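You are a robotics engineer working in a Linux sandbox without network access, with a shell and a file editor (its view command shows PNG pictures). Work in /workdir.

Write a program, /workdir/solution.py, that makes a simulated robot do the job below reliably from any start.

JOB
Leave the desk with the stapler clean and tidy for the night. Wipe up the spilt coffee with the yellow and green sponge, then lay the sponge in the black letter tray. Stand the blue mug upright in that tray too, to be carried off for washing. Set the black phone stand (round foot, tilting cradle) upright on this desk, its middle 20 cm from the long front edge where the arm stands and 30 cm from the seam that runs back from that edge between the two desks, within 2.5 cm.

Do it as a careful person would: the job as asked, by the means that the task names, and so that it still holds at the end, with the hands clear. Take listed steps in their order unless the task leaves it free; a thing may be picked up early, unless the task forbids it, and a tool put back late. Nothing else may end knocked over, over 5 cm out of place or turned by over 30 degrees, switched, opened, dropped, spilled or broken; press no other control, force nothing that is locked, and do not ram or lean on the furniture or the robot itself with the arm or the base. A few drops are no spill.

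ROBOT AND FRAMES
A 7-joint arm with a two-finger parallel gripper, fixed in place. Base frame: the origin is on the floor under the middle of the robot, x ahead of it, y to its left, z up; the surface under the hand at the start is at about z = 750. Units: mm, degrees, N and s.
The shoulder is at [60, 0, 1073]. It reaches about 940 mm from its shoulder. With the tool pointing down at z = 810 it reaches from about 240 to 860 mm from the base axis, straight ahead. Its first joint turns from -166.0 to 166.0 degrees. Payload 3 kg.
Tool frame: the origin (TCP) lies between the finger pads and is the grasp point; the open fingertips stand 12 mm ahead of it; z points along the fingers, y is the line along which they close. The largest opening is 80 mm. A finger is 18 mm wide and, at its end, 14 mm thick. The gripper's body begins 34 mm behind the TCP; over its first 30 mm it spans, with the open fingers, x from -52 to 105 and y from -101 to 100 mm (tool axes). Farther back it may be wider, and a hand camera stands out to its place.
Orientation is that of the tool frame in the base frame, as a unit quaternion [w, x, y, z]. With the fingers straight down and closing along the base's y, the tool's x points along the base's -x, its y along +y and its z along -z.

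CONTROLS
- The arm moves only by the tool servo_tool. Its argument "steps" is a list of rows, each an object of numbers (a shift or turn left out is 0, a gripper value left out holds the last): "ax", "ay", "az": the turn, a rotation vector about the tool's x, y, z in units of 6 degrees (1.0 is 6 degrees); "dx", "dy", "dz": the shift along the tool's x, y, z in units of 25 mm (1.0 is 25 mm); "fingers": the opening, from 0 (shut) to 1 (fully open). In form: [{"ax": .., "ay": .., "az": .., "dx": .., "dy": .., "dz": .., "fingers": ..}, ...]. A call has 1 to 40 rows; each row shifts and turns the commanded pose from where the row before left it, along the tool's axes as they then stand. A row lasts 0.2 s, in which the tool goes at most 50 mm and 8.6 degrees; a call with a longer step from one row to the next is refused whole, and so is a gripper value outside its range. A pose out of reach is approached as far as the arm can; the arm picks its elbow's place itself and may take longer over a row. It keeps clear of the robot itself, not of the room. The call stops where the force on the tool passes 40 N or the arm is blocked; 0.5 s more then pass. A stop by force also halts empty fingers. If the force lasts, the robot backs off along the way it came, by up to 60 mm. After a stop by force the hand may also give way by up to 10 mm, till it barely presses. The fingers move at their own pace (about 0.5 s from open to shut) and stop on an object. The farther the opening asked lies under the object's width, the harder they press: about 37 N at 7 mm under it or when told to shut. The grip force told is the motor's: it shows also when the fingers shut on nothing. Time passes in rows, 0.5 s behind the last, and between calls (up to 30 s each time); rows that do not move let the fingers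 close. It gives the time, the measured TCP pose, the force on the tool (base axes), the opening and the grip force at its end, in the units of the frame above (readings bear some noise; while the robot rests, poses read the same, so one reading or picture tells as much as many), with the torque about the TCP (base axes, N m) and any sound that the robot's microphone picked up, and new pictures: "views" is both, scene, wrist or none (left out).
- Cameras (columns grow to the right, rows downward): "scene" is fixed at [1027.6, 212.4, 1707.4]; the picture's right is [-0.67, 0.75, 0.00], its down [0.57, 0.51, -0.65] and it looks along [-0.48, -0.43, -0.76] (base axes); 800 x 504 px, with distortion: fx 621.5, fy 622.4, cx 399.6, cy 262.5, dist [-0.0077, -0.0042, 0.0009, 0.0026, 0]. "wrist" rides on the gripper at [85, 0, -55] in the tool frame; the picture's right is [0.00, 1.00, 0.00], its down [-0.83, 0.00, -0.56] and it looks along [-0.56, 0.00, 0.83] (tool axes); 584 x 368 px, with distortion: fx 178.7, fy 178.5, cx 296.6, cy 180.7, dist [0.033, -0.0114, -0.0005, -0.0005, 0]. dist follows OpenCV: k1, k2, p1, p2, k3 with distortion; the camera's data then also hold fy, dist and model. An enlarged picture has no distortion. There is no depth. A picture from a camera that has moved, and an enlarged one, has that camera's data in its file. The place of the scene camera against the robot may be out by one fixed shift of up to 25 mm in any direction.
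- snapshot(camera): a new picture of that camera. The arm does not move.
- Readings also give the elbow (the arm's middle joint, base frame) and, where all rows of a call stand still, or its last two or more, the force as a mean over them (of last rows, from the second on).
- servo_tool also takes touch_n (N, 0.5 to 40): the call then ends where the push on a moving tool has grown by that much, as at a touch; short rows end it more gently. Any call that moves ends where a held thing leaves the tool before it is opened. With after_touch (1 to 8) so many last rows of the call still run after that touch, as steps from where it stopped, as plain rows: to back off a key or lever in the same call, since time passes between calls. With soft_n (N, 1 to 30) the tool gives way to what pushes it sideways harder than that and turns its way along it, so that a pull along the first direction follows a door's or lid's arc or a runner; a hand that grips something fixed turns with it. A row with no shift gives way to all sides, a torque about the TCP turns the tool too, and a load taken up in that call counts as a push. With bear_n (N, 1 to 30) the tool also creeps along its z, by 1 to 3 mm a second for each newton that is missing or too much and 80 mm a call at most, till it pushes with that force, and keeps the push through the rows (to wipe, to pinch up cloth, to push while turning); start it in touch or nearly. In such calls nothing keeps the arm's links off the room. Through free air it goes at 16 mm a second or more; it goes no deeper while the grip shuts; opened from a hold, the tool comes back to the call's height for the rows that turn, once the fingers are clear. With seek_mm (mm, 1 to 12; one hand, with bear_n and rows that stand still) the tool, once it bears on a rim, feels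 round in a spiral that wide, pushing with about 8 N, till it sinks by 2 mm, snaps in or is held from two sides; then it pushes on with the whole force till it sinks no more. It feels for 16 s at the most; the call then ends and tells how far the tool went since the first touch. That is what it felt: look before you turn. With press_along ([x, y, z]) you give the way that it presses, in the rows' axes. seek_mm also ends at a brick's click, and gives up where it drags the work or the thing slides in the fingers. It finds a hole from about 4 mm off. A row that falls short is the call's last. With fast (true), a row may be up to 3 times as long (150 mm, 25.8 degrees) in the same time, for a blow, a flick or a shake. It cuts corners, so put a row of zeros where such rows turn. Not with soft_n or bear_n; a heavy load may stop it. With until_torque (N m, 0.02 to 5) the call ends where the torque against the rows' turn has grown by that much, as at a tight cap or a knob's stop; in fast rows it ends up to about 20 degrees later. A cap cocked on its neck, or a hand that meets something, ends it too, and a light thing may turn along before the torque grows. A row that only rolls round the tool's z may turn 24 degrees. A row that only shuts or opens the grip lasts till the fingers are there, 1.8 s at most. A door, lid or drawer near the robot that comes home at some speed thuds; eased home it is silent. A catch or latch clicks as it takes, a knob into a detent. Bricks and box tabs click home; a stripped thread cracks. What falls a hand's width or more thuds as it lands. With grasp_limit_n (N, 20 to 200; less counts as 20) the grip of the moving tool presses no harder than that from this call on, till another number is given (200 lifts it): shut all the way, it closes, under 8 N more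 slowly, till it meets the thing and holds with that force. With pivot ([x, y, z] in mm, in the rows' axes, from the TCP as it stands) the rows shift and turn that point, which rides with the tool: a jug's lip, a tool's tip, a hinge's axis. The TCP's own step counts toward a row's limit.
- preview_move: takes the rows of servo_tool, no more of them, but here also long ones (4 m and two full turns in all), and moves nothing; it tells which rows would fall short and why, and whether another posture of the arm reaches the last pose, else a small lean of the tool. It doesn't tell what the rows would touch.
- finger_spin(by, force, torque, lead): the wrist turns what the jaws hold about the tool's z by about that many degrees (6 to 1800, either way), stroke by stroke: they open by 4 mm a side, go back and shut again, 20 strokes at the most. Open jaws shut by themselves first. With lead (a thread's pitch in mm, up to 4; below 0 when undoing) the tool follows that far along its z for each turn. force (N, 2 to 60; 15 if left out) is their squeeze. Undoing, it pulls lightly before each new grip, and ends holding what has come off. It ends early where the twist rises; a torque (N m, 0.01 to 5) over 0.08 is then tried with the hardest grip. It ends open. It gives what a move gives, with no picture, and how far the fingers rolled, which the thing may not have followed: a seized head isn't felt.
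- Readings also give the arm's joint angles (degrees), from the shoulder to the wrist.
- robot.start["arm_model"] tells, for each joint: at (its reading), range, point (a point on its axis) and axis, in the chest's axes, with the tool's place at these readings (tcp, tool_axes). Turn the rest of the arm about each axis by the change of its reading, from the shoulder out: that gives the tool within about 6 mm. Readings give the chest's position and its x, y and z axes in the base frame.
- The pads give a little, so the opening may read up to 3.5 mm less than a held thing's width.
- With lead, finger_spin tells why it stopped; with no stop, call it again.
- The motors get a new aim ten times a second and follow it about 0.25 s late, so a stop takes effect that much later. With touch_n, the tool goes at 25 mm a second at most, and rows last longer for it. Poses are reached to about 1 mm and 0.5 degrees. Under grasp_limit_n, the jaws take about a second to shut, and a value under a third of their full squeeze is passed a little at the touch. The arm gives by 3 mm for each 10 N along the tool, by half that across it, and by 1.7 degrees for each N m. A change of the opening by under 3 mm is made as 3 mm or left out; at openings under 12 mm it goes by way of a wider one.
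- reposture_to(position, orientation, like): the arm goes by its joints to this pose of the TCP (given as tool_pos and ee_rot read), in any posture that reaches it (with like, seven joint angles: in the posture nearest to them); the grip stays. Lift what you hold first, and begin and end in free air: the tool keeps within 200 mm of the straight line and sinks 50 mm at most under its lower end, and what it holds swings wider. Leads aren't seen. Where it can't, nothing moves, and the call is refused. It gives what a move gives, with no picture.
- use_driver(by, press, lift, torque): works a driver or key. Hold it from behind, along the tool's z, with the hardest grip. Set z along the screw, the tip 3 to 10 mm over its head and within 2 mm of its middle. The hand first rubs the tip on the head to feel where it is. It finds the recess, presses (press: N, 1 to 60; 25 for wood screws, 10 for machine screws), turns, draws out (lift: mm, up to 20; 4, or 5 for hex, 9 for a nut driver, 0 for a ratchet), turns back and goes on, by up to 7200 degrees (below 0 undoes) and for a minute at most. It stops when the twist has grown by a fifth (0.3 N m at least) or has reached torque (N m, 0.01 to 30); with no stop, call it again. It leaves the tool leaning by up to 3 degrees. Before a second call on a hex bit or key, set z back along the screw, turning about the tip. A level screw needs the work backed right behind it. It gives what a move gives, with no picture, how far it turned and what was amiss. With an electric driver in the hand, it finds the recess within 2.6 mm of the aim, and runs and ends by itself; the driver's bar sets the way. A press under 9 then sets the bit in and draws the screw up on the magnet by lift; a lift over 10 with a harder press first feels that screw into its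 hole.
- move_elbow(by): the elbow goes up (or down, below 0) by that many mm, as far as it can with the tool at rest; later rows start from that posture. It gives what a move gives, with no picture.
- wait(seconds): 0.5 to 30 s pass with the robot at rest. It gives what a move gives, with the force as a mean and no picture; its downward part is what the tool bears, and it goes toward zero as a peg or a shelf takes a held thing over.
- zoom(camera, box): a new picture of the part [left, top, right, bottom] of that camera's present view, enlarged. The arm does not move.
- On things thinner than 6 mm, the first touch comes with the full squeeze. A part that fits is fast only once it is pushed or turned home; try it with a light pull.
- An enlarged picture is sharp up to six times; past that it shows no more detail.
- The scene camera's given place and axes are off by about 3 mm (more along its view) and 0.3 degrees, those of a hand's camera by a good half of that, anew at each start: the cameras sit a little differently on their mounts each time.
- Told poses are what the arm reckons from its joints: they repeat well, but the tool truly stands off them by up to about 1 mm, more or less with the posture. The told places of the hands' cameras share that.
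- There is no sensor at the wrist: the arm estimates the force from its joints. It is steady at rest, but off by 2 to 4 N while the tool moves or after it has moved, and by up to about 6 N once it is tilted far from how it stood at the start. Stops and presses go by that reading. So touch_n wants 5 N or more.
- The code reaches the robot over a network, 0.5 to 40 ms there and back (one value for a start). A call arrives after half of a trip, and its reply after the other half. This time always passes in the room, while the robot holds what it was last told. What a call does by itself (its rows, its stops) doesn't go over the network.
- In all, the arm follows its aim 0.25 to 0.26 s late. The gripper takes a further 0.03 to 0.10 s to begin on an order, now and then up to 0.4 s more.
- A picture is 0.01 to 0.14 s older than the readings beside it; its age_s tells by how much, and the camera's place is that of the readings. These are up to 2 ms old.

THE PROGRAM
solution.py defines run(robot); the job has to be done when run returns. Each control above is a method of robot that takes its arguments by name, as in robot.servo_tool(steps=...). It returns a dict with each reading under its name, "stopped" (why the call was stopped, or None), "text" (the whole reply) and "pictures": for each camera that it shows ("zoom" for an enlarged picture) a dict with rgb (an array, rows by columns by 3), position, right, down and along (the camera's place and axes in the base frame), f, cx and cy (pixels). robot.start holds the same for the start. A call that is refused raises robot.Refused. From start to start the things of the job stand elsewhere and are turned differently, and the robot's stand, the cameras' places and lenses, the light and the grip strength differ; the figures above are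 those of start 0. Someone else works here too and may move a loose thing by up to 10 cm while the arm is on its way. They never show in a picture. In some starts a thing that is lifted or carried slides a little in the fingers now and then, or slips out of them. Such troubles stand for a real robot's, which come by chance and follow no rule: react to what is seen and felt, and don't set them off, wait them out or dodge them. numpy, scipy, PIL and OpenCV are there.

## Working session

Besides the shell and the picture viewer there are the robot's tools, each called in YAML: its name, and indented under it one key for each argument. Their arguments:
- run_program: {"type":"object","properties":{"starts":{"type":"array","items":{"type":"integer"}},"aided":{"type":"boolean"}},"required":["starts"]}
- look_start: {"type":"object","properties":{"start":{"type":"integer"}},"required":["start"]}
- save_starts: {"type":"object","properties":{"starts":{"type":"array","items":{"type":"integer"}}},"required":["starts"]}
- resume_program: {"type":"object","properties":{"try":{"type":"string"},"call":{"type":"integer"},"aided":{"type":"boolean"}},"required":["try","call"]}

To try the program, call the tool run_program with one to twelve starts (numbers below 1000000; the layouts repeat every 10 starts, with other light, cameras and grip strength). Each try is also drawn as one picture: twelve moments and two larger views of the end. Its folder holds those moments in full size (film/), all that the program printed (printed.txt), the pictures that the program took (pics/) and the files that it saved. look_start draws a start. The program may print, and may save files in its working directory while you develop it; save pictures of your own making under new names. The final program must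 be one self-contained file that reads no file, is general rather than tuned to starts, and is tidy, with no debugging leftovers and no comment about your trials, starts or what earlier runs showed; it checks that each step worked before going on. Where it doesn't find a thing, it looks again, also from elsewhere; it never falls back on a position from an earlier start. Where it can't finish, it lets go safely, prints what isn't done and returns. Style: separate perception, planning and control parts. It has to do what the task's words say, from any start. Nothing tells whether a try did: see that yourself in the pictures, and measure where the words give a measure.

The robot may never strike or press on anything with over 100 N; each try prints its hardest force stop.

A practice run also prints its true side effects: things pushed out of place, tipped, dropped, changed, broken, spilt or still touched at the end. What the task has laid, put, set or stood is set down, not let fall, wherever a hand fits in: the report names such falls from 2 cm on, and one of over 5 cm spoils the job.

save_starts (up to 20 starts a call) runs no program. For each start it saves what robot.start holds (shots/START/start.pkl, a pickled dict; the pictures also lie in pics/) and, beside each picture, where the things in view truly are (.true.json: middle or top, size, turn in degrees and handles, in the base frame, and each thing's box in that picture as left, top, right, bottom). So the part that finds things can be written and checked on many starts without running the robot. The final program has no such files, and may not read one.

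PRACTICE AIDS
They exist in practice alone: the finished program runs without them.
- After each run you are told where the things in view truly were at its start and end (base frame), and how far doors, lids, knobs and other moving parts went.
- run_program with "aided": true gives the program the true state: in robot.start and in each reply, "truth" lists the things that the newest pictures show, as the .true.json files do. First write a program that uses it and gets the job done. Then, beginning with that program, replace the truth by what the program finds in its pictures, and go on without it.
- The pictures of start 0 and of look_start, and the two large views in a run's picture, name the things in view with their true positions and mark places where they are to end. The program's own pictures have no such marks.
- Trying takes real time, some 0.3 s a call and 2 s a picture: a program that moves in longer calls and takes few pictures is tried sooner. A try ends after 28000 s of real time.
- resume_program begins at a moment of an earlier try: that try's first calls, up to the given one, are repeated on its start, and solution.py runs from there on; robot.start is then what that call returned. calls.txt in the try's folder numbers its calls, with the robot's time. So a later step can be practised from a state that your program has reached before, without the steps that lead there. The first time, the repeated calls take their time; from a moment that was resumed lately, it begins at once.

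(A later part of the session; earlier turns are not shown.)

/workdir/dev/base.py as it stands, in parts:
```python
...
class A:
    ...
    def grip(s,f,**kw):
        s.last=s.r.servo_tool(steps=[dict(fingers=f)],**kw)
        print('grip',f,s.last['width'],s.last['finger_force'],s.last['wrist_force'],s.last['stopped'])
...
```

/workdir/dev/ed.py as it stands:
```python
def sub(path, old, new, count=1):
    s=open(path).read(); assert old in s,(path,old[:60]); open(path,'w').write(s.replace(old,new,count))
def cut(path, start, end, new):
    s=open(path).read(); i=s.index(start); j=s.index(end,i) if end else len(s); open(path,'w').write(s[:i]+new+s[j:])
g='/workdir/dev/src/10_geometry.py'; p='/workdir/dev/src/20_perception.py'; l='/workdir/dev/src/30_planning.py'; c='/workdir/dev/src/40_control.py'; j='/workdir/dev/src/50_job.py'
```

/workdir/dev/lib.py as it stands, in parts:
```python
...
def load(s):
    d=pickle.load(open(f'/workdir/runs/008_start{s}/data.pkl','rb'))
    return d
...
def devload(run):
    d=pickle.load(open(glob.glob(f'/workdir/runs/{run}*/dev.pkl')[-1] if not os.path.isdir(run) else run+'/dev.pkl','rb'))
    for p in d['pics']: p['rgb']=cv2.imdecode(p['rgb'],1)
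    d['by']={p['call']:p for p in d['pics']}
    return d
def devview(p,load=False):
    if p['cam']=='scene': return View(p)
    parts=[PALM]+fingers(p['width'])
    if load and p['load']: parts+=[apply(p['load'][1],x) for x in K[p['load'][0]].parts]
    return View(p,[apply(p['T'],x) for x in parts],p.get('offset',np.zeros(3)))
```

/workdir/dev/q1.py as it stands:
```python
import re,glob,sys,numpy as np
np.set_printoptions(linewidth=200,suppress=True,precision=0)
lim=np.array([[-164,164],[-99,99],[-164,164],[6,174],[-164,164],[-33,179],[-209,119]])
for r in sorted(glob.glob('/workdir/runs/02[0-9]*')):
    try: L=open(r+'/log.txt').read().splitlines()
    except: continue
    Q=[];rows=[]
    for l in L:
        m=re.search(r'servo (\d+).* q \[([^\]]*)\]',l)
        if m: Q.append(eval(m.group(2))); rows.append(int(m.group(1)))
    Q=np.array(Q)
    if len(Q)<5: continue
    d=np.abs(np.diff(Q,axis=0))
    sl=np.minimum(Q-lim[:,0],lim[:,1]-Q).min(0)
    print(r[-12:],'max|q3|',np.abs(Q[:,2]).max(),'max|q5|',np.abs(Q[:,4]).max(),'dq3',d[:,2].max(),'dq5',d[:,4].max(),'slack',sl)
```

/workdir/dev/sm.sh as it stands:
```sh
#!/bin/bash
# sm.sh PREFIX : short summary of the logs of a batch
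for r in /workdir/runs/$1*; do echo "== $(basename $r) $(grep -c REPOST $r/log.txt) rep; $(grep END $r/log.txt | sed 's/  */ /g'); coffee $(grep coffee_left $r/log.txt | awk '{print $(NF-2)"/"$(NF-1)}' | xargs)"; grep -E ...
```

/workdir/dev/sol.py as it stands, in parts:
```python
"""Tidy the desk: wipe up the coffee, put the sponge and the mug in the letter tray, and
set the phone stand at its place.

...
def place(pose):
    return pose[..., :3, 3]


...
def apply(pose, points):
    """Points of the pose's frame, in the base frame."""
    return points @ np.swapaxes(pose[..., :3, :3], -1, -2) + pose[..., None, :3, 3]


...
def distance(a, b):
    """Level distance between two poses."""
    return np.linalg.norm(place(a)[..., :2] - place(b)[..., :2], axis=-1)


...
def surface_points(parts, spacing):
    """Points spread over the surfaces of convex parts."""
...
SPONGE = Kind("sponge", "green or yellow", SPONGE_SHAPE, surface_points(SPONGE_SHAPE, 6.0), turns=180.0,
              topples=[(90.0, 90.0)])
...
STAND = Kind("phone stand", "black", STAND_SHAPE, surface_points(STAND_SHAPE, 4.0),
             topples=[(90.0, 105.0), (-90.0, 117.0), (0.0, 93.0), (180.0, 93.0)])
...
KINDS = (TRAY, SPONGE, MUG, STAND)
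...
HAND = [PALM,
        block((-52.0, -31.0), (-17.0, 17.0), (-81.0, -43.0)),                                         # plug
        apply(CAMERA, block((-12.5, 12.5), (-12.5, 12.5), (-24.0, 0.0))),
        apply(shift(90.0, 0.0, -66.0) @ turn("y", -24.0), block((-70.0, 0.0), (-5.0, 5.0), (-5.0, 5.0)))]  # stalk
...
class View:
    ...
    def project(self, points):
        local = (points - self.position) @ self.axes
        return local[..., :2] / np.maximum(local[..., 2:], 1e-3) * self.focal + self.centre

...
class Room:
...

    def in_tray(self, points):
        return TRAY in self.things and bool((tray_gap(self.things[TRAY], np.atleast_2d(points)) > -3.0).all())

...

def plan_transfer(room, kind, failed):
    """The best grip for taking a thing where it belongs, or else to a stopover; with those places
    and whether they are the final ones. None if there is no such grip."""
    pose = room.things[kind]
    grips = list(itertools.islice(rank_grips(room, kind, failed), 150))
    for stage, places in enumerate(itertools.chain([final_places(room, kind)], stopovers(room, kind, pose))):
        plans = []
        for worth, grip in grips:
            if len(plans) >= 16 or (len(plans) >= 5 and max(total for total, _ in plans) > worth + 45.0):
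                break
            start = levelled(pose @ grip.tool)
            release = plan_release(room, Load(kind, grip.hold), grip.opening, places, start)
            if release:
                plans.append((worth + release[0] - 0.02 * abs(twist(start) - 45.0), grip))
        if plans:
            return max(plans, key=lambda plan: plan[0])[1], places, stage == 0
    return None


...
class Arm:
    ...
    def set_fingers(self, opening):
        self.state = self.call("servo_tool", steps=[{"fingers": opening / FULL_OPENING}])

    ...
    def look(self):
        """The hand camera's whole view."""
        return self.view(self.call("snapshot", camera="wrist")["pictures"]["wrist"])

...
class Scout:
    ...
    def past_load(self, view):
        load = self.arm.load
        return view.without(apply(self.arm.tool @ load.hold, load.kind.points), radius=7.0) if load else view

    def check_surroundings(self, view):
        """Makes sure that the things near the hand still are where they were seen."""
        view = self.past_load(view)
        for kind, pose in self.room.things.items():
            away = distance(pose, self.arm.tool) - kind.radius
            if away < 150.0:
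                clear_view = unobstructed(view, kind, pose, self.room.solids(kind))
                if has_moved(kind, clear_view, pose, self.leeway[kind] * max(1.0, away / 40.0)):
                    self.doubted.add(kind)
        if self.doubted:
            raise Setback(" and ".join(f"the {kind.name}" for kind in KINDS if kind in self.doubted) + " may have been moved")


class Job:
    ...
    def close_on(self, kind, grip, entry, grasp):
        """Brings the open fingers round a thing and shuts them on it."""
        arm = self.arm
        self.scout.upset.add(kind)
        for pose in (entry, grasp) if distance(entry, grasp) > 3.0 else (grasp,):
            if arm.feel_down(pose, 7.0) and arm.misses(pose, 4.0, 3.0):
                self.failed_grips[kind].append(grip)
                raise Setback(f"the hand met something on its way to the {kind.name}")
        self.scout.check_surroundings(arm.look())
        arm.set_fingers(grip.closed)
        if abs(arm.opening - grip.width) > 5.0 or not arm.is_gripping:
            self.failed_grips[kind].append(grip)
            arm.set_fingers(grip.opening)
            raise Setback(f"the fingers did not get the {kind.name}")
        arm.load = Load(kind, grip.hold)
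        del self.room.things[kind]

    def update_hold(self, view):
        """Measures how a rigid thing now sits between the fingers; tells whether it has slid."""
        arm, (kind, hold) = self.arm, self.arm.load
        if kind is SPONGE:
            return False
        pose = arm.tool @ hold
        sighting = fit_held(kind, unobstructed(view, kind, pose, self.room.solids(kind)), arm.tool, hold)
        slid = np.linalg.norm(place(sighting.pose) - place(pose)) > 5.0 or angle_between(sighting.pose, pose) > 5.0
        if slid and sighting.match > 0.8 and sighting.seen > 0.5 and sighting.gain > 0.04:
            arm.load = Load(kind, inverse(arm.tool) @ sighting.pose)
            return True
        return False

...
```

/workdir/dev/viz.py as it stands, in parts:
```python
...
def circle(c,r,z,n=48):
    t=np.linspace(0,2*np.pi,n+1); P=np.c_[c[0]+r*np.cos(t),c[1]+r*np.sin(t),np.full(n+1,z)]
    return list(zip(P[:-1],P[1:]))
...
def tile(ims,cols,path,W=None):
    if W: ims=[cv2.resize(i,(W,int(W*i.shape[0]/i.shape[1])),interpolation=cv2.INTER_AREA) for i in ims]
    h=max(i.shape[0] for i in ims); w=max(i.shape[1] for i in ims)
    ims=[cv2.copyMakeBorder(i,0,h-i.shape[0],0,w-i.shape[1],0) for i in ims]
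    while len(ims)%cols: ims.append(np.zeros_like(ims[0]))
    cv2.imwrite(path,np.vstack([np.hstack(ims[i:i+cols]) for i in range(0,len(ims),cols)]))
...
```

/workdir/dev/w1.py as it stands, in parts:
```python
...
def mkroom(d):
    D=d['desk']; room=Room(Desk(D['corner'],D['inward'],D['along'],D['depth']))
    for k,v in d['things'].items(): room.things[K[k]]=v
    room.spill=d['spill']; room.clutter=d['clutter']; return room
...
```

View /workdir/dev/t.png

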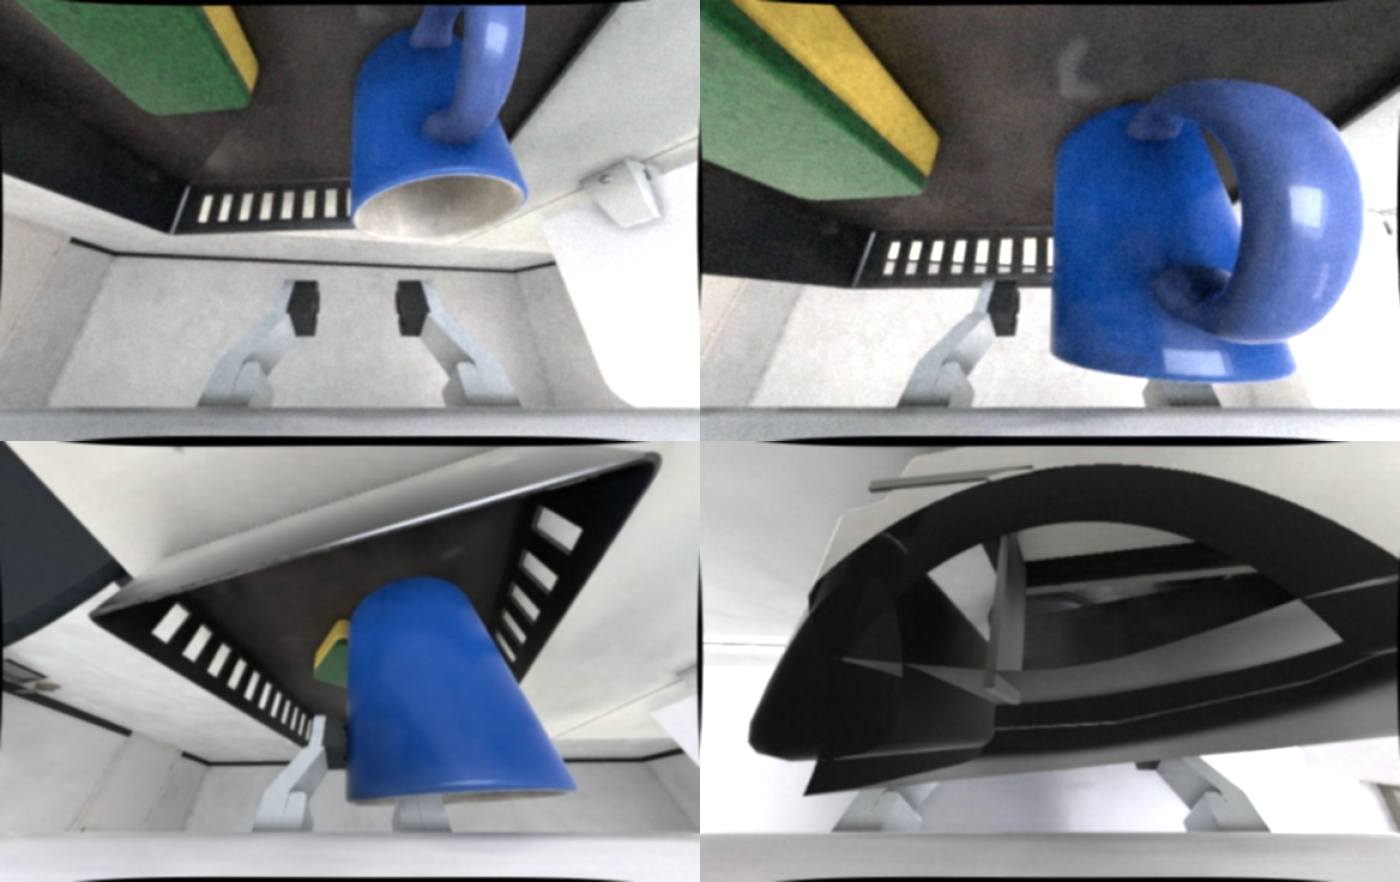

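```bash
cd /workdir/dev && for r in /workdir/runs/02[03]*; do echo "== $(basename $r)"; grep -E "fit_held phone|REL|SLID|plan_transfer phone|TRUTH (stapler|camera|phone clamp)" $r/log.txt | awk '/plan_transfer phone/{f=1} f' | cut -c1-130 | sed 's/  */ /g; s/phone stand//; s/plan_transfer/PT/' ; done
```

```text
== 020_start111
[119 218.1] PT  op48 width9 (251.6 852.8 811.0 tw12 t35) clear 21 desk 46 reach 15 final True 1.7s
[127 233.1] REL [26. -7.8 43.8] 0
[128 233.1] fit_held  (251.3 860.9 773.8 y89 l0) m0.90 s0.81 g0.01 dx0.0 dz1.3 rot0.0 0.0s
[134 244.1] fit_held  (147.3 500.3 772.1 y140 l1) m0.86 s0.92 g0.03 dx-0.1 dz4.1 rot-1.7 0.0s
== 020_start114
[136 238.6] PT  op36 width9 (762.0 -221.5 803.0 tw31 t35) clear 19 desk 38 reach 29 final True 3.0s
[144 256.1] REL [19.5 7.2 35.8] 0
[145 256.1] fit_held  (757.7 -215.8 774.9 y-166 l2) m0.80 s0.81 g0.06 dx-2.9 dz0.1 rot2.2 0.0s
[153 268.5] fit_held  (401.5 -147.0 775.3 y-130 l1) m0.83 s0.83 g0.04 dx-2.4 dz2.0 rot-0.7 0.0s
== 020_start115
[155 281.1] PT  op74 width51 (323.6 810.9 811.0 tw27 t35) clear 18 desk 46 reach 29 final True 2.4s
[163 298.8] REL [15. 0.6 51.4] 0
[164 298.8] fit_held  (326.4 821.9 775.5 y-177 l0) m0.95 s0.85 g0.03 dx-2.0 dz0.4 rot-0.0 0.0s
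[170 311.1] fit_held  (248.5 447.9 775.8 y-140 l0) m0.91 s0.97 g0.03 dx-1.6 dz0.1 rot-0.1 0.0s
== 020_start116
[122 229.0] PT  op74 width51 (207.8 870.0 803.0 tw27 t40) clear 7 desk 28 reach 4 final True 1.5s
[130 246.9] REL [30.9 -1. 27.6] 1
[131 246.9] fit_held  (214.7 853.4 777.2 y15 l5) m0.80 s0.91 g0.06 dx-2.0 dz-1.7 rot5.2 0.0s
[137 258.6] fit_held  (140.8 495.0 773.6 y120 l10) m0.90 s0.94 g0.03 dx0.9 dz1.1 rot-9.7 0.0s
== 020_start117
[116 215.3] PT  op74 width51 (287.6 814.0 803.0 tw25 t35) clear 18 desk 38 reach 36 final True 2.4s
[124 232.5] REL [33.3 -1.5 28.8] 0
[125 232.5] fit_held  (289.4 806.5 775.4 y11 l4) m0.92 s0.93 g0.02 dx-0.5 dz0.0 rot-3.7 0.0s
[131 243.9] fit_held  (197.2 453.4 775.1 y50 l4) m0.91 s0.93 g0.02 dx-1.0 dz-0.0 rot-4.7 0.0s
== 023_start140
[136 247.1] PT  op36 width9 (857.9 -163.8 803.0 tw14 t26) clear 20 desk 54 reach 46 final True 3.2s
[144 265.4] REL [15.7 6.8 39.3] 0
[145 265.4] fit_held  (867.0 -162.4 775.7 y-178 l5) m0.79 s0.47 g0.02 dx-4.0 dz1.0 rot-4.5 0.0s
[151 276.9] fit_held  (503.2 -95.4 774.2 y-130 l1) m0.85 s0.82 g0.03 dx-2.0 dz2.1 rot-0.8 0.0s
== 023_start141
[114 215.4] PT  op60 width9 (251.3 854.2 807.0 tw3 t35) clear 20 desk 42 reach 14 final True 1.7s
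[122 231.4] REL [20.4 -7.4 43.2] 0
[123 231.4] fit_held  (252.9 860.1 774.7 y80 l1) m0.92 s0.63 g0.04 dx-3.7 dz4.1 rot1.1 0.0s
[130 244.8] fit_held  (155.1 502.4 772.6 y20 l0) m0.91 s0.87 g0.06 dx-3.1 dz4.1 rot0.0 0.0s
[135 249.4] fit_held  (171.7 499.4 775.1 y20 l1) m0.91 s0.88 g0.01 dx-0.4 dz1.0 rot-1.1 0.0s
[138 259.5] SLID [40.2 2.8 56. ] 0
[150 272.4] PT  op36 width9 (151.1 512.4 803.0 tw127 t0) clear 40 desk 87 reach 49 final True 3.9s
[157 305.3] REL [ 0.7 7.8 43. ] 0
[158 305.3] fit_held  (151.4 504.0 769.0 y27 l0) m0.89 s0.77 g0.05 dx-3.5 dz6.0 rot0.0 0.0s
[160 306.7] fit_held  (149.4 499.5 775.0 y30 l0) m0.90 s0.77 g0.00 dx0.1 dz-0.0 rot0.2 0.0s
== 023_start142
[118 200.7] PT  op36 width9 (810.4 -193.1 803.0 tw9 t30) clear 20 desk 47 reach 32 final True 3.0s
[126 217.4] REL [21.2 -8.2 37.5] 0
[127 217.4] fit_held  (812.3 -200.9 774.4 y-5 l0) m0.89 s0.83 g0.02 dx-2.1 dz2.0 rot0.2 0.0s
[135 229.7] fit_held  (449.5 -99.5 772.4 y60 l3) m0.81 s0.84 g0.05 dx-3.2 dz4.0 rot3.0 0.0s
== 023_start143
[167 279.3] PT  op60 width9 (256.2 817.9 803.0 tw15 t35) clear 20 desk 38 reach 38 final True 2.0s
[175 295.6] REL [20.8 7.9 37.4] 0
[176 295.6] fit_held  (246.7 817.2 775.0 y-88 l2) m0.87 s0.83 g0.01 dx-0.3 dz1.3 rot-1.8 0.0s
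[182 306.4] fit_held  (146.6 451.4 771.5 y-30 l2) m0.78 s0.85 g0.02 dx-1.0 dz4.5 rot-1.5 0.0s
== 023_start144
== 023_start145
[137 255.2] PT  op74 width51 (324.7 811.3 807.0 tw26 t35) clear 20 desk 42 reach 28 final True 2.5s
[145 274.4] REL [12.8 1.5 47.6] 0
[146 274.4] fit_held  (324.1 822.9 775.5 y-178 l2) m0.95 s0.71 g0.02 dx-2.0 dz0.5 rot-1.5 0.0s
[152 285.9] fit_held  (255.1 448.0 776.1 y-140 l2) m0.92 s0.95 g0.01 dx-2.0 dz0.0 rot2.2 0.0s
== 023_start146
[154 288.9] PT  op74 width51 (206.7 869.7 811.0 tw14 t35) clear 15 desk 46 reach 6 final True 1.6s
[162 305.0] TRUTH camera ball head [141, 843, 767, 1, 0]
[162 305.0] REL [33. -3.3 38.3] 1
[163 305.0] fit_held  (206.1 896.4 779.3 y14 l24) m0.86 s0.98 g0.12 dx-6.1 dz2.2 rot-23.9 0.0s
[169 318.2] fit_held  (151.9 493.5 776.7 y10 l0) m0.87 s0.97 g0.01 dx4.4 dz-3.0 rot-0.0 0.0s
[171 321.7] SLID [25.2 -1.9 50.1] 0
[189 342.6] PT  op36 width9 (149.5 490.7 803.0 tw111 t0) clear 40 desk 87 reach 47 final True 4.3s
[198 365.4] REL [ 0.2 7.7 42.2] 0
[199 365.4] fit_held  (145.1 481.5 766.7 y11 l0) m0.90 s0.77 g0.08 dx-5.9 dz7.5 rot0.0 0.0s
[201 367.0] fit_held  (152.3 498.4 776.0 y10 l0) m0.90 s0.76 g0.00 dx-0.1 dz-0.4 rot-0.0 0.0s
== 023_start147
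[123 218.0] PT  op74 width51 (287.6 815.2 807.0 tw24 t35) clear 20 desk 42 reach 36 final True 2.5s
[131 235.4] REL [37.4 -2.6 30.5] 0
[132 235.4] fit_held  (289.1 808.2 776.0 y11 l5) m0.90 s0.93 g0.03 dx0.5 dz-3.1 rot-4.6 0.0s
[133 240.3] SLID [38.9 -2.3 39.3] 7
[134 242.0] SLID [40.3 -1.6 43.5] 10
[138 246.8] fit_held  (197.0 454.7 763.9 y50 l9) m0.90 s0.97 g0.16 dx8.0 dz7.0 rot-9.0 0.0s
[143 252.0] fit_held  (202.3 450.6 775.3 y50 l1) m0.92 s0.97 g0.00 dx-0.5 dz1.1 rot0.7 0.0s
== 023_start148
[120 205.3] PT  op72 width9 (760.6 -235.2 803.0 tw25 t30) clear 19 desk 47 reach 32 final True 3.8s
[128 223.3] REL [26.1 -8.7 33.5] 1
[129 223.3] fit_held  (758.1 -242.9 774.3 y6 l0) m0.88 s0.83 g0.03 dx2.1 dz-1.5 rot0.1 0.0s
[135 233.8] fit_held  (396.1 -155.7 775.4 y60 l0) m0.83 s0.83 g0.01 dx1.9 dz-1.9 rot-0.0 0.0s
== 023_start149
[121 196.9] PT  op74 width51 (763.4 -236.6 807.0 tw27 t35) clear 20 desk 42 reach 27 final True 3.2s
[129 214.3] REL [35.9 -3.5 32. ] 0
[130 214.3] fit_held  (757.3 -237.3 774.5 y-80 l6) m0.90 s0.94 g0.01 dx0.6 dz-1.0 rot-5.6 0.0s
[136 225.0] fit_held  (399.6 -146.7 773.9 y0 l3) m0.90 s0.94 g0.01 dx-0.1 dz0.1 rot-2.6 0.0s
```

```bash
cd /workdir/dev && cat > q10.py <<'E'
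from w1 import *
import json
d=devload('023_start146')
seen={}
for p in d['pics']:
    for t in p['truth'] or []:
        if t['name'] in('stapler','camera ball head','phone clamp'):
            k=(t['name'],tuple(np.round(t.get('centre'),0)),t.get('yaw'),t.get('tilt'),tuple(t.get('size')))
            if k not in seen: seen[k]=p['call']; print(p['call'],k)
p=d['by'][160]; T=p['T']
cam=apply(T,HAND[2]); print(cam.round(1))
room=mkroom(d); C=room.clutter; m=np.linalg.norm((C-cam.mean(0))[:,:2],axis=1)<45
print('clutter top near cam',C[m][:,2].max(), cKDTree(C).query(apply(T,surface_points([HAND[2]],3.)))[0].min())
ims=[]
for c in (158,160,163):
    v=devview(d['by'][c]); ims.append(np.clip(v.colour[:,:,::-1]*(200/v.white),0,255).astype(np.uint8).copy())
v=devview(d['by'][154]); im=np.clip(v.colour[:,:,::-1]*(200/v.white),0,255).astype(np.uint8).copy()
top=C[C[:,2]>785]
for q,z in zip(v.project(top),top[:,2]): cv2.circle(im,tuple(map(int,q)),0,(0,255,0),-1)
for q in v.project(apply(T,surface_points([HAND[2]],3.))): cv2.circle(im,tuple(map(int,q)),0,(0,0,255),-1)
ims.append(im)
viz.tile(ims,2,'t.png',W=700)
E
python3 q10.py
```

```text
2 ('stapler', (np.float64(174.0), np.float64(786.0), np.float64(763.0)), 10.0, 0, (117.0, 32.0, 26.0))
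13 ('camera ball head', (np.float64(138.0), np.float64(843.0), np.float64(767.0)), 0.0, 0, (35.0, 63.0, 35.0))
15 ('phone clamp', (np.float64(596.0), np.float64(842.0), np.float64(763.0)), -1.0, 0, (34.0, 59.0, 27.0))
163 ('camera ball head', (np.float64(141.0), np.float64(843.0), np.float64(767.0)), 1.0, 0, (35.0, 63.0, 35.0))
[[229.  743.3 803.7]
 [227.2 765.7 795.2]
 [228.2 752.1 827. ]
 [226.4 774.5 818.6]
 [204.1 741.3 803.6]
 [202.2 763.7 795.2]
 [203.3 750.1 827. ]
 [201.5 772.4 818.6]]
clutter top near cam 808.0 13.710293754456501
```

View /workdir/dev/t.png

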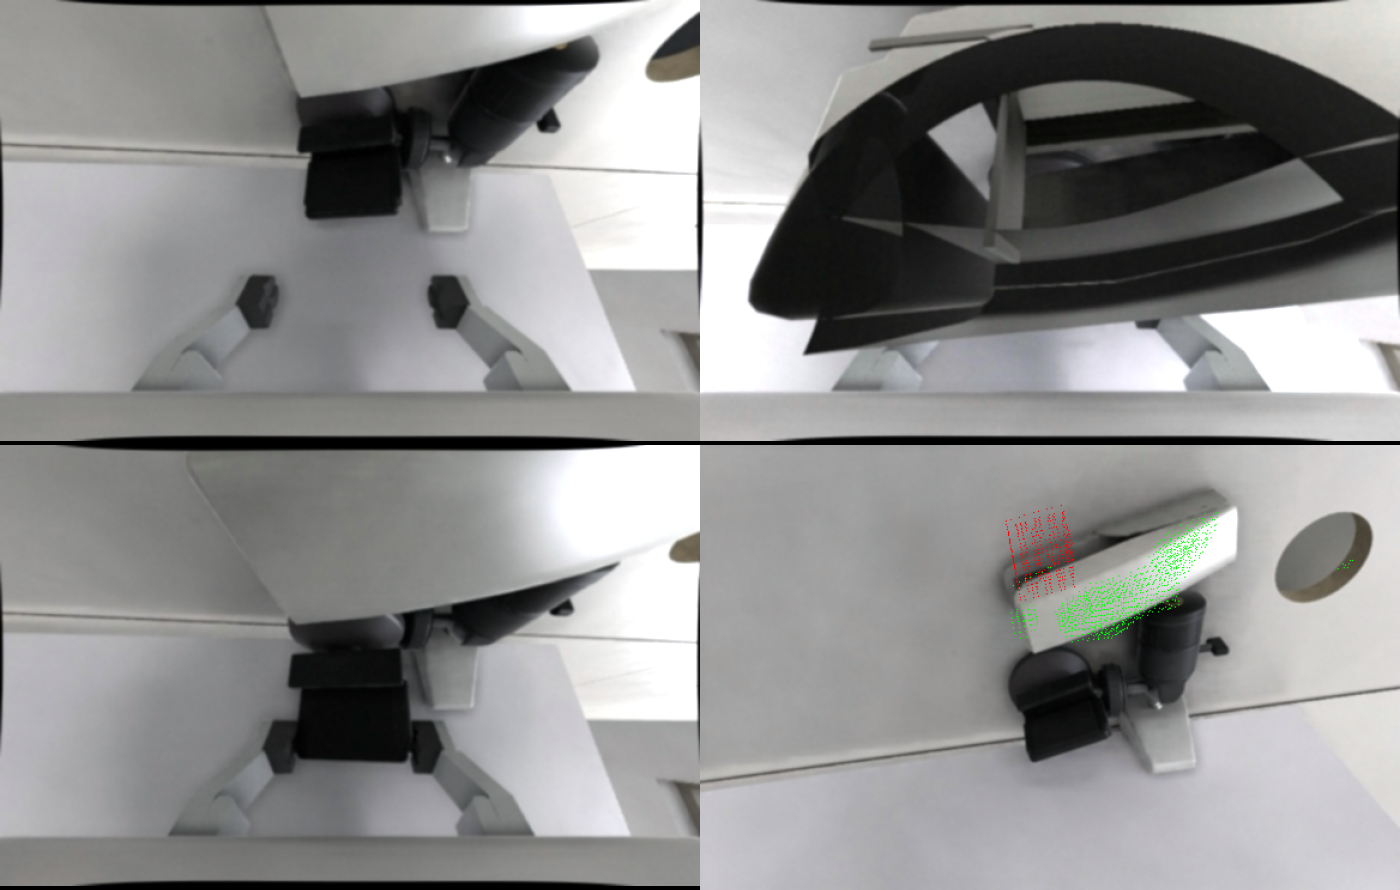

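```bash
cd /workdir/dev && python3 - <<'E'
from ed import *
sub(j,'''        """Measures how a rigid thing now sits between the fingers; tells whether it has slid."""
        arm, (kind, hold) = self.arm, self.arm.load
        if kind is SPONGE:
            return False
        pose = arm.tool @ hold
''','''        """Measures how a rigid thing now sits between the fingers, unless clutter confuses the
        picture; tells whether it has slid."""
        arm, (kind, hold) = self.arm, self.arm.load
        pose = arm.tool @ hold
        if kind is SPONGE or (kind is STAND and self.room.is_cluttered(place(pose))):
            return False
''')
sub(l,'''    def in_tray(self, points):''','''    def is_cluttered(self, point):
        return bool((np.linalg.norm((self.clutter - point)[:, :2], axis=1) < 80.0).any())

    def in_tray(self, points):''')
sub(j,'''    def check_surroundings(self, view):
        """Makes sure that the things near the hand still are where they were seen."""
        view = self.past_load(view)
        for kind, pose in self.room.things.items():
            away = distance(pose, self.arm.tool) - kind.radius
            if away < 150.0:
''','''    def check_surroundings(self, view, kinds=KINDS):
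        """Makes sure that the things near the hand still are where they were seen."""
        view = self.past_load(view)
        for kind, pose in self.room.things.items():
            away = distance(pose, self.arm.tool) - kind.radius
            if kind in kinds and away < 150.0:
''')
sub(j,'''        self.scout.check_surroundings(arm.look())
        arm.set_fingers(grip.closed)''','''        self.scout.check_surroundings(arm.look(), [kind])
        arm.set_fingers(grip.closed)''')
E
./build.sh && cat build.sh inj.sh
```

```text
1890 ../solution.py
#!/bin/bash
cd /workdir/dev
if [ "$1" = final ]; then cat src/*.py > ../solution.py; else cat src/*.py devwrap.py > ../solution.py; fi
python -c "import ast;ast.parse(open('../solution.py').read())"; python -m pyflakes ../solution.py 2>/dev/null | head; wc -l ../solution.py
#!/bin/bash
cd /workdir/dev; (cat src/*.py devwrap.py; sed "s/@KIND@/$1/; s/@FORCE@/$2/" inject.py) > ../solution.py; python -m pyflakes ../solution.py 2>/dev/null | head -5
```

run_program:
  starts: [144,140,141,146,143,148]
  aided: true

```text
start 144: the program ran to its end; ended at 326 s after 196 calls; force stops 0; side effects: none; picture: runs/024_start144/film.png
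truly, at the start (base frame, mm): sponge middle [353.0, -289.0, 766.0]; letter tray top [504.0, -770.0, 754.0], turned 85.0 degrees; mug middle [553.0, -523.0, 797.0], turned 36.0 degrees; phone stand middle [764.0, -214.0, 760.0], turned -155.0 degrees; front right desk top [490.0, -450.0, 750.0], turned -90.0 degrees; stapler arm middle [686.0, -176.0, 792.0], turned to 0.0 degrees (shut 0.0, open 7.0); staple magazine middle [686.0, -173.0, 771.0], turned to -0.0 degrees (shut 0.0, open 6.0); stapler middle [686.0, -174.0, 763.0], turned -80.0 degrees; camera ball head middle [743.0, -139.0, 767.0], turned -90.0 degrees; phone stand cradle middle [768.0, -217.0, 787.0], turned to 0.0 degrees (shut 0.0, open 50.0); ball head thumb screw middle [746.0, -110.0, 768.0], turned to 0.0 degrees (shut 0.0, open 180.0); ball head camera plate middle [767.0, -158.0, 767.0], turned to -0.0 degrees (shut 0.0, open 120.0)
truly, at the end (base frame, mm): sponge middle [508.0, -727.0, 770.0]; letter tray top [504.0, -770.0, 754.0], turned 85.0 degrees; mug middle [422.0, -744.0, 801.0], turned -62.0 degrees; phone stand middle [397.0, -145.0, 760.0], turned -130.0 degrees; front right desk top [490.0, -450.0, 750.0], turned -90.0 degrees; phone stand cradle middle [402.0, -146.0, 787.0], turned to 0.0 degrees (shut 0.0, open 50.0)
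truly, parts that move: stapler arm turns from 0 (shut) to 7 (open) degrees: 0 at the start, 0 to 0 on the way, 0 at the end; staple magazine turns from 0 (shut) to 6 (open) degrees: -0 at the start, -0 to -0 on the way, -0 at the end; phone stand cradle turns from 0 (shut) to 50 (open) degrees: 0 at the start, 0 to 0.1 on the way, 0 at the end; ball head thumb screw turns from 0 (shut) to 180 (open) degrees: 0 at the start, 0 to 0 on the way, 0 at the end; ball head camera plate turns from 0 (shut) to 120 (open) degrees: -0 at the start, -0 to -0 on the way, -0 at the end; clamp jaw slides from 0 (shut) to 32 (open) mm: -0 at the start, -0 to -0 on the way, -0 at the end; front right office chair backrest turns from 0 (shut) to 2 (open) degrees: -0 at the start, -0 to -0 on the way, -0 at the end; front right office chair seat turns from 0 (shut) to 12 (open) degrees: -0 at the start, -0 to -0 on the way, -0 at the end
The desk is clean and tidy.

start 140: the program ran to its end; ended at 342 s after 191 calls; force stops 0; side effects: none; picture: runs/024_start140/film.png
truly, at the start (base frame, mm): sponge middle [383.0, -403.0, 766.0]; letter tray top [501.0, -749.0, 754.0], turned 90.0 degrees; mug middle [758.0, -439.0, 797.0], turned -64.0 degrees; phone stand middle [861.0, -157.0, 760.0], turned -178.0 degrees; front right desk top [590.0, -400.0, 750.0], turned -90.0 degrees
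truly, at the end (base frame, mm): sponge middle [501.0, -730.0, 770.0]; letter tray top [501.0, -749.0, 754.0], turned 90.0 degrees; mug middle [402.0, -744.0, 801.0], turned -80.0 degrees; phone stand middle [500.0, -100.0, 760.0], turned -130.0 degrees; front right desk top [590.0, -400.0, 750.0], turned -90.0 degrees; phone stand cradle middle [505.0, -101.0, 787.0], turned to 0.0 degrees (shut 0.0, open 50.0)
truly, parts that move: front right office chair backrest turns from 0 (shut) to 2 (open) degrees: -0 at the start, -0 to -0 on the way, -0 at the end; clamp jaw slides from 0 (shut) to 32 (open) mm: -0 at the start, -0 to -0 on the way, -0 at the end; stapler arm turns from 0 (shut) to 7 (open) degrees: 0 at the start, 0 to 0 on the way, 0 at the end; phone stand cradle turns from 0 (shut) to 50 (open) degrees: 0 at the start, 0 to 0 on the way, 0 at the end; staple magazine turns from 0 (shut) to 6 (open) degrees: -0 at the start, -0 to -0 on the way, -0 at the end; ball head camera plate turns from 0 (shut) to 120 (open) degrees: -0 at the start, -0 to 0.1 on the way, 0 at the end; ball head thumb screw turns from 0 (shut) to 180 (open) degrees: 0 at the start, 0 to 0 on the way, 0 at the end; front right office chair seat turns from 0 (shut) to 12 (open) degrees: -0 at the start, -0 to -0 on the way, -0 at the end
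The desk is clean and tidy.

start 141: the program ran to its end; ended at 351 s after 185 calls; force stops 0; side effects: none; picture: runs/024_start141/film.png
truly, at the start (base frame, mm): sponge middle [307.0, 377.0, 766.0]; letter tray top [782.0, 436.0, 754.0], turned 105.0 degrees; mug middle [473.0, 735.0, 797.0], turned -83.0 degrees; phone stand middle [259.0, 863.0, 760.0], turned 117.0 degrees; front right desk top [450.0, 590.0, 750.0], turned 0.0 degrees
truly, at the end (base frame, mm): sponge middle [749.0, 452.0, 770.0]; letter tray top [782.0, 436.0, 754.0], turned 105.0 degrees; mug middle [526.0, 757.0, 797.0], turned -81.0 degrees; phone stand middle [143.0, 502.0, 760.0], turned 150.0 degrees; front right desk top [450.0, 590.0, 750.0], turned 0.0 degrees; phone stand cradle middle [143.0, 497.0, 787.0], turned to 0.0 degrees (shut 0.0, open 50.0)
truly, parts that move: stapler arm turns from 0 (shut) to 7 (open) degrees: 0 at the start, 0 to 0 on the way, 0 at the end; clamp jaw slides from 0 (shut) to 32 (open) mm: -0 at the start, -0 to -0 on the way, -0 at the end; phone stand cradle turns from 0 (shut) to 50 (open) degrees: 0 at the start, 0 to 0 on the way, 0 at the end; staple magazine turns from 0 (shut) to 6 (open) degrees: -0 at the start, -0 to -0 on the way, -0 at the end; ball head camera plate turns from 0 (shut) to 120 (open) degrees: -0 at the start, -0 to -0 on the way, -0 at the end; ball head thumb screw turns from 0 (shut) to 180 (open) degrees: 0 at the start, 0 to 0 on the way, 0 at the end; front right office chair backrest turns from 0 (shut) to 2 (open) degrees: -0 at the start, -0 to -0 on the way, -0 at the end; front right office chair seat turns from 0 (shut) to 12 (open) degrees: -0 at the start, -0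 to -0 on the way, -0 at the end
Setback in trying to put the mug in the tray: the mug may have been moved.
Setback in trying to put the mug in the tray: there is no way to take the mug.
Setback in trying to put the mug in the tray: there is no way to take the mug.
Setback in trying to put the mug in the tray: there is no way to take the mug.
Setback in trying to put the mug in the tray: there is no way to take the mug.
Setback in trying to put the mug in the tray: there is no way to take the mug.
Setback in trying to put the mug in the tray: there is no way to take the mug.
Setback in trying to put the mug in the tray: there is no way to take the mug.
Not done: put the mug in the tray.

start 146: the program ran to its end; ended at 319 s after 164 calls; force stops 0; side effects: none; picture: runs/024_start146/film.png
truly, at the start (base frame, mm): sponge middle [202.0, 611.0, 766.0]; letter tray top [737.0, 490.0, 754.0], turned 103.0 degrees; mug middle [388.0, 786.0, 797.0], turned 70.0 degrees; phone stand middle [210.0, 865.0, 761.0], turned 15.0 degrees; front right desk top [450.0, 590.0, 750.0], turned 0.0 degrees; stapler arm middle [176.0, 786.0, 792.0], turned to 0.0 degrees (shut 0.0, open 7.0); staple magazine middle [173.0, 786.0, 771.0], turned to -0.0 degrees (shut 0.0, open 6.0); stapler middle [174.0, 786.0, 763.0], turned 10.0 degrees
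truly, at the end (base frame, mm): sponge middle [708.0, 482.0, 770.0]; letter tray top [737.0, 490.0, 754.0], turned 103.0 degrees; mug middle [636.0, 522.0, 801.0], turned 42.0 degrees; phone stand middle [153.0, 500.0, 760.0], turned 59.0 degrees; front right desk top [450.0, 590.0, 750.0], turned 0.0 degrees; phone stand cradle middle [148.0, 501.0, 787.0], turned to 0.0 degrees (shut 0.0, open 50.0)
truly, parts that move: stapler arm turns from 0 (shut) to 7 (open) degrees: 0 at the start, 0 to 0 on the way, 0 at the end; staple magazine turns from 0 (shut) to 6 (open) degrees: -0 at the start, -0 to -0 on the way, -0 at the end; phone stand cradle turns from 0 (shut) to 50 (open) degrees: -0 at the start, -0 to -0 on the way, 0 at the end; ball head thumb screw turns from 0 (shut) to 180 (open) degrees: 0 at the start, 0 to 0 on the way, 0 at the end; ball head camera plate turns from 0 (shut) to 120 (open) degrees: 0 at the start, 0 to 2.4 on the way, 2.4 at the end; clamp jaw slides from 0 (shut) to 32 (open) mm: -0 at the start, -0 to -0 on the way, -0 at the end; front right office chair seat turns from 0 (shut) to 12 (open) degrees: -0 at the start, -0 to -0 on the way, -0 at the end; front right office chair backrest turns from 0 (shut) to 2 (open) degrees: -0 at the start, -0 to -0 on the way, -0 at the end
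Setback in trying to put the mug in the tray: the mug may have been moved.
The desk is clean and tidy.

start 143: the program ran to its end; ended at 288 s after 171 calls; force stops 0; side effects: none; picture: runs/024_start143/film.png
truly, at the start (base frame, mm): sponge middle [452.0, 367.0, 766.0]; letter tray top [713.0, 505.0, 754.0], turned -162.0 degrees; mug middle [402.0, 788.0, 797.0], turned -145.0 degrees; phone stand middle [250.0, 818.0, 760.0], turned -57.0 degrees; front right desk top [450.0, 540.0, 750.0], turned 0.0 degrees; stapler arm middle [176.0, 736.0, 792.0], turned to 0.0 degrees (shut 0.0, open 7.0); staple magazine middle [173.0, 736.0, 771.0], turned to -0.0 degrees (shut 0.0, open 6.0); stapler middle [174.0, 736.0, 763.0], turned 10.0 degrees; camera ball head middle [139.0, 793.0, 767.0], turned 0.0 degrees; ball head thumb screw middle [110.0, 796.0, 768.0], turned to 0.0 degrees (shut 0.0, open 180.0)
truly, at the end (base frame, mm): sponge middle [684.0, 447.0, 770.0]; letter tray top [713.0, 504.0, 754.0], turned -162.0 degrees; mug middle [663.0, 582.0, 801.0], turned -157.0 degrees; phone stand middle [157.0, 447.0, 760.0], turned -30.0 degrees; front right desk top [450.0, 540.0, 750.0], turned 0.0 degrees; phone stand cradle middle [157.0, 452.0, 787.0], turned to 0.1 degrees (shut 0.0, open 50.0)
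truly, parts that move: stapler arm turns from 0 (shut) to 7 (open) degrees: 0 at the start, 0 to 0 on the way, 0 at the end; staple magazine turns from 0 (shut) to 6 (open) degrees: -0 at the start, -0 to -0 on the way, -0 at the end; ball head thumb screw turns from 0 (shut) to 180 (open) degrees: 0 at the start, 0 to 0 on the way, 0 at the end; clamp jaw slides from 0 (shut) to 32 (open) mm: -0 at the start, -0 to -0 on the way, -0 at the end; phone stand cradle turns from 0 (shut) to 50 (open) degrees: 0 at the start, 0 to 0.1 on the way, 0.1 at the end; ball head camera plate turns from 0 (shut) to 120 (open) degrees: -0 at the start, -0 to -0 on the way, -0 at the end; front right office chair backrest turns from 0 (shut) to 2 (open) degrees: -0 at the start, -0 to -0 on the way, -0 at the end; front right office chair seat turns from 0 (shut) to 12 (open) degrees: -0 at the start, -0 to -0 on the way, -0 at the end
The desk is clean and tidy.

start 148: the program ran to its end; ended at 300 s after 173 calls; force stops 0; side effects: none; picture: runs/024_start148/film.png
truly, at the start (base frame, mm): sponge middle [286.0, -315.0, 766.0]; letter tray top [385.0, -646.0, 754.0], turned -131.0 degrees; mug middle [715.0, -403.0, 797.0], turned 35.0 degrees; phone stand middle [768.0, -239.0, 760.0], turned 53.0 degrees; front right desk top [490.0, -450.0, 750.0], turned -90.0 degrees; stapler arm middle [686.0, -176.0, 792.0], turned to 0.0 degrees (shut 0.0, open 7.0); staple magazine middle [686.0, -173.0, 771.0], turned to -0.0 degrees (shut 0.0, open 6.0); stapler middle [686.0, -174.0, 763.0], turned -81.0 degrees; camera ball head middle [743.0, -139.0, 767.0], turned -90.0 degrees; phone stand cradle middle [763.0, -238.0, 787.0], turned to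 0.0 degrees (shut 0.0, open 50.0); ball head camera plate middle [767.0, -158.0, 767.0], turned to -0.0 degrees (shut 0.0, open 120.0)
truly, at the end (base frame, mm): sponge middle [339.0, -608.0, 770.0]; letter tray top [385.0, -646.0, 754.0], turned -131.0 degrees; mug middle [480.0, -665.0, 801.0], turned 5.0 degrees; phone stand middle [394.0, -156.0, 760.0], turned 60.0 degrees; front right desk top [490.0, -450.0, 750.0], turned -90.0 degrees; phone stand cradle middle [389.0, -156.0, 787.0], turned to 0.0 degrees (shut 0.0, open 50.0)
truly, parts that move: stapler arm turns from 0 (shut) to 7 (open) degrees: 0 at the start, 0 to 0 on the way, 0 at the end; staple magazine turns from 0 (shut) to 6 (open) degrees: -0 at the start, -0 to -0 on the way, -0 at the end; phone stand cradle turns from 0 (shut) to 50 (open) degrees: 0 at the start, 0 to 0.3 on the way, 0 at the end; ball head camera plate turns from 0 (shut) to 120 (open) degrees: -0 at the start, -0 to -0 on the way, -0 at the end; clamp jaw slides from 0 (shut) to 32 (open) mm: -0 at the start, -0 to -0 on the way, -0 at the end; ball head thumb screw turns from 0 (shut) to 180 (open) degrees: 0 at the start, 0 to 0 on the way, 0 at the end; front right office chair backrest turns from 0 (shut) to 2 (open) degrees: -0 at the start, -0 to -0 on the way, -0 at the end; front right office chair seat turns from 0 (shut) to 12 (open) degrees: -0 at the start, -0 to -0 on the way, -0 at the end
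The desk is clean and tidy.
```

```bash
cd /workdir/dev && ./sm.sh 024 | uniq | grep -v "no way"; python3 q1.py | tail -6; for r in /workdir/runs/0*; do [ -f $r/log.txt ] && grep -q "may have been moved" $r/log.txt && echo $(basename $r) $(grep -B6 "SETBACK.*may have been moved" $r/log.txt | grep -E "TRUTH|SETBACK" | cut -c12-70 | sed 's/  */ /g' | head -3); done; python3 - <<'E'
import json,numpy as np
for s in range(10):
    T=json.load(open(__import__('glob').glob(f'/workdir/shots/{s}/**/*scene*.true.json',recursive=True)[0]))
    T=T if isinstance(T,list) else T.get('things') or list(T.values())[0]
    o=[]
    for t in T:
        if t['name'] in('mug','sponge','phone stand','letter tray'):
            c=np.array(t.get('centre') or t.get('top')); y=np.radians(t.get('yaw') or 0)
            if t['name']=='mug': c=c-19*np.array([np.cos(y),np.sin(y),0])
            o.append('%s (%d %d) r%d'%(t['name'],c[0],c[1],np.hypot(c[0]-60,c[1])))
    print(s,o)
E
```

```text
== 024_start140 21 rep; [191 342.0] END real 783 s; coffee 0.019/1.00 0.013/1.00
[105 214.7] SLID [ -8.8 -49.4 33.9] 7
== 024_start141 11 rep; [185 351.2] END real 814 s; coffee 0.019/0.99 0.013/1.00
[ 89 194.1] !! SETBACK the mug may have been moved
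== 024_start143 17 rep; [171 287.7] END real 763 s; coffee 0.017/0.98 0.015/1.00
[ 89 172.8] SLID [42.2 42.5 43.5] 4
== 024_start144 35 rep; [196 325.9] END real 763 s; coffee 0.018/0.96 0.013/1.00
== 024_start146 8 rep; [164 319.4] END real 756 s; coffee 0.015/0.97 0.010/1.00
[ 82 174.5] !! SETBACK the mug may have been moved
== 024_start148 21 rep; [173 300.0] END real 700 s; coffee 0.017/0.95 0.012/1.00
024_start140 max|q3| 132 max|q5| 74 dq3 85 dq5 47 slack [27 20 32 10 90 38 59]
024_start141 max|q3| 70 max|q5| 54 dq3 59 dq5 48 slack [ 84  26  94  19 110  49  70]
024_start143 max|q3| 132 max|q5| 68 dq3 66 dq5 35 slack [71 28 32 12 96 46 38]
024_start144 max|q3| 130 max|q5| 102 dq3 67 dq5 86 slack [11 17 34  7 62 27 50]
024_start146 max|q3| 64 max|q5| 32 dq3 52 dq5 27 slack [ 72  22 100  19 132  42  55]
024_start148 max|q3| 129 max|q5| 72 dq3 73 dq5 37 slack [12 17 35  8 92 39 72]
018_start111 TRUTH mug [485, 665, 797, -79, 0] !! SETBACK the mug may have been moved
018_start115 !! SETBACK the phone stand may have been moved !! SETBACK the phone stand may have been moved !! SETBACK the phone stand may have been moved
018_start116 TRUTH mug [639, 523, 884, 40, 1] !! SETBACK the tray may have been moved !! SETBACK the phone stand may have been moved
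018_start117 !! SETBACK the phone stand may have been moved !! SETBACK the phone stand may have been moved
018_start118 TRUTH mug [729, -343, 798, 33, 0] !! SETBACK the mug may have been moved
018_start119 TRUTH mug [570, -559, 798, 10, 0] !! SETBACK the mug may have been moved
020_start114 TRUTH mug [612, -548, 798, 35, 0] TRUTH mug [616, -550, 798, 35, 0] !! SETBACK the mug may have been moved
020_start115 TRUTH mug [477, 670, 797, -56, 0] !! SETBACK the mug may have been moved
022_start132 !! SETBACK the tray may have been moved
022_start133 TRUTH mug [346, 797, 798, -145, 0] !! SETBACK the mug may have been moved
022_start138 !! SETBACK the tray may have been moved
023_start143 !! SETBACK the sponge may have been moved !! SETBACK the sponge may have been moved
023_start146 !! SETBACK the tray may have been moved
024_start141 TRUTH mug [526, 757, 797, -81, 0] !! SETBACK the mug may have been moved
024_start146 TRUTH mug [346, 743, 797, 71, 0] !! SETBACK the mug may have been moved
0 ['sponge (383 -403) r516', 'letter tray (501 -749) r869', 'mug (749 -421) r808', 'phone stand (861 -157) r816']
1 ['sponge (307 377) r450', 'letter tray (782 436) r843', 'mug (470 753) r858', 'phone stand (259 863) r885']
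2 ['sponge (363 -295) r422', 'letter tray (368 -584) r660', 'mug (734 -425) r797', 'phone stand (809 -201) r775']
3 ['sponge (452 367) r536', 'letter tray (713 505) r825', 'mug (417 798) r875', 'phone stand (250 818) r839']
4 ['sponge (353 -289) r411', 'letter tray (504 -770) r888', 'mug (537 -534) r716', 'phone stand (764 -214) r735']
5 ['sponge (479 297) r513', 'letter tray (827 420) r874', 'mug (471 740) r847', 'phone stand (321 828) r868']
6 ['sponge (202 611) r627', 'letter tray (737 490) r835', 'mug (381 768) r832', 'phone stand (210 865) r877']
7 ['sponge (277 520) r563', 'letter tray (764 513) r871', 'mug (409 686) r770', 'phone stand (291 804) r836']
8 ['sponge (286 -315) r387', 'letter tray (385 -646) r723', 'mug (699 -413) r761', 'phone stand (768 -239) r747']
9 ['sponge (269 -418) r467', 'letter tray (464 -814) r908', 'mug (559 -495) r702', 'phone stand (754 -241) r734']
```

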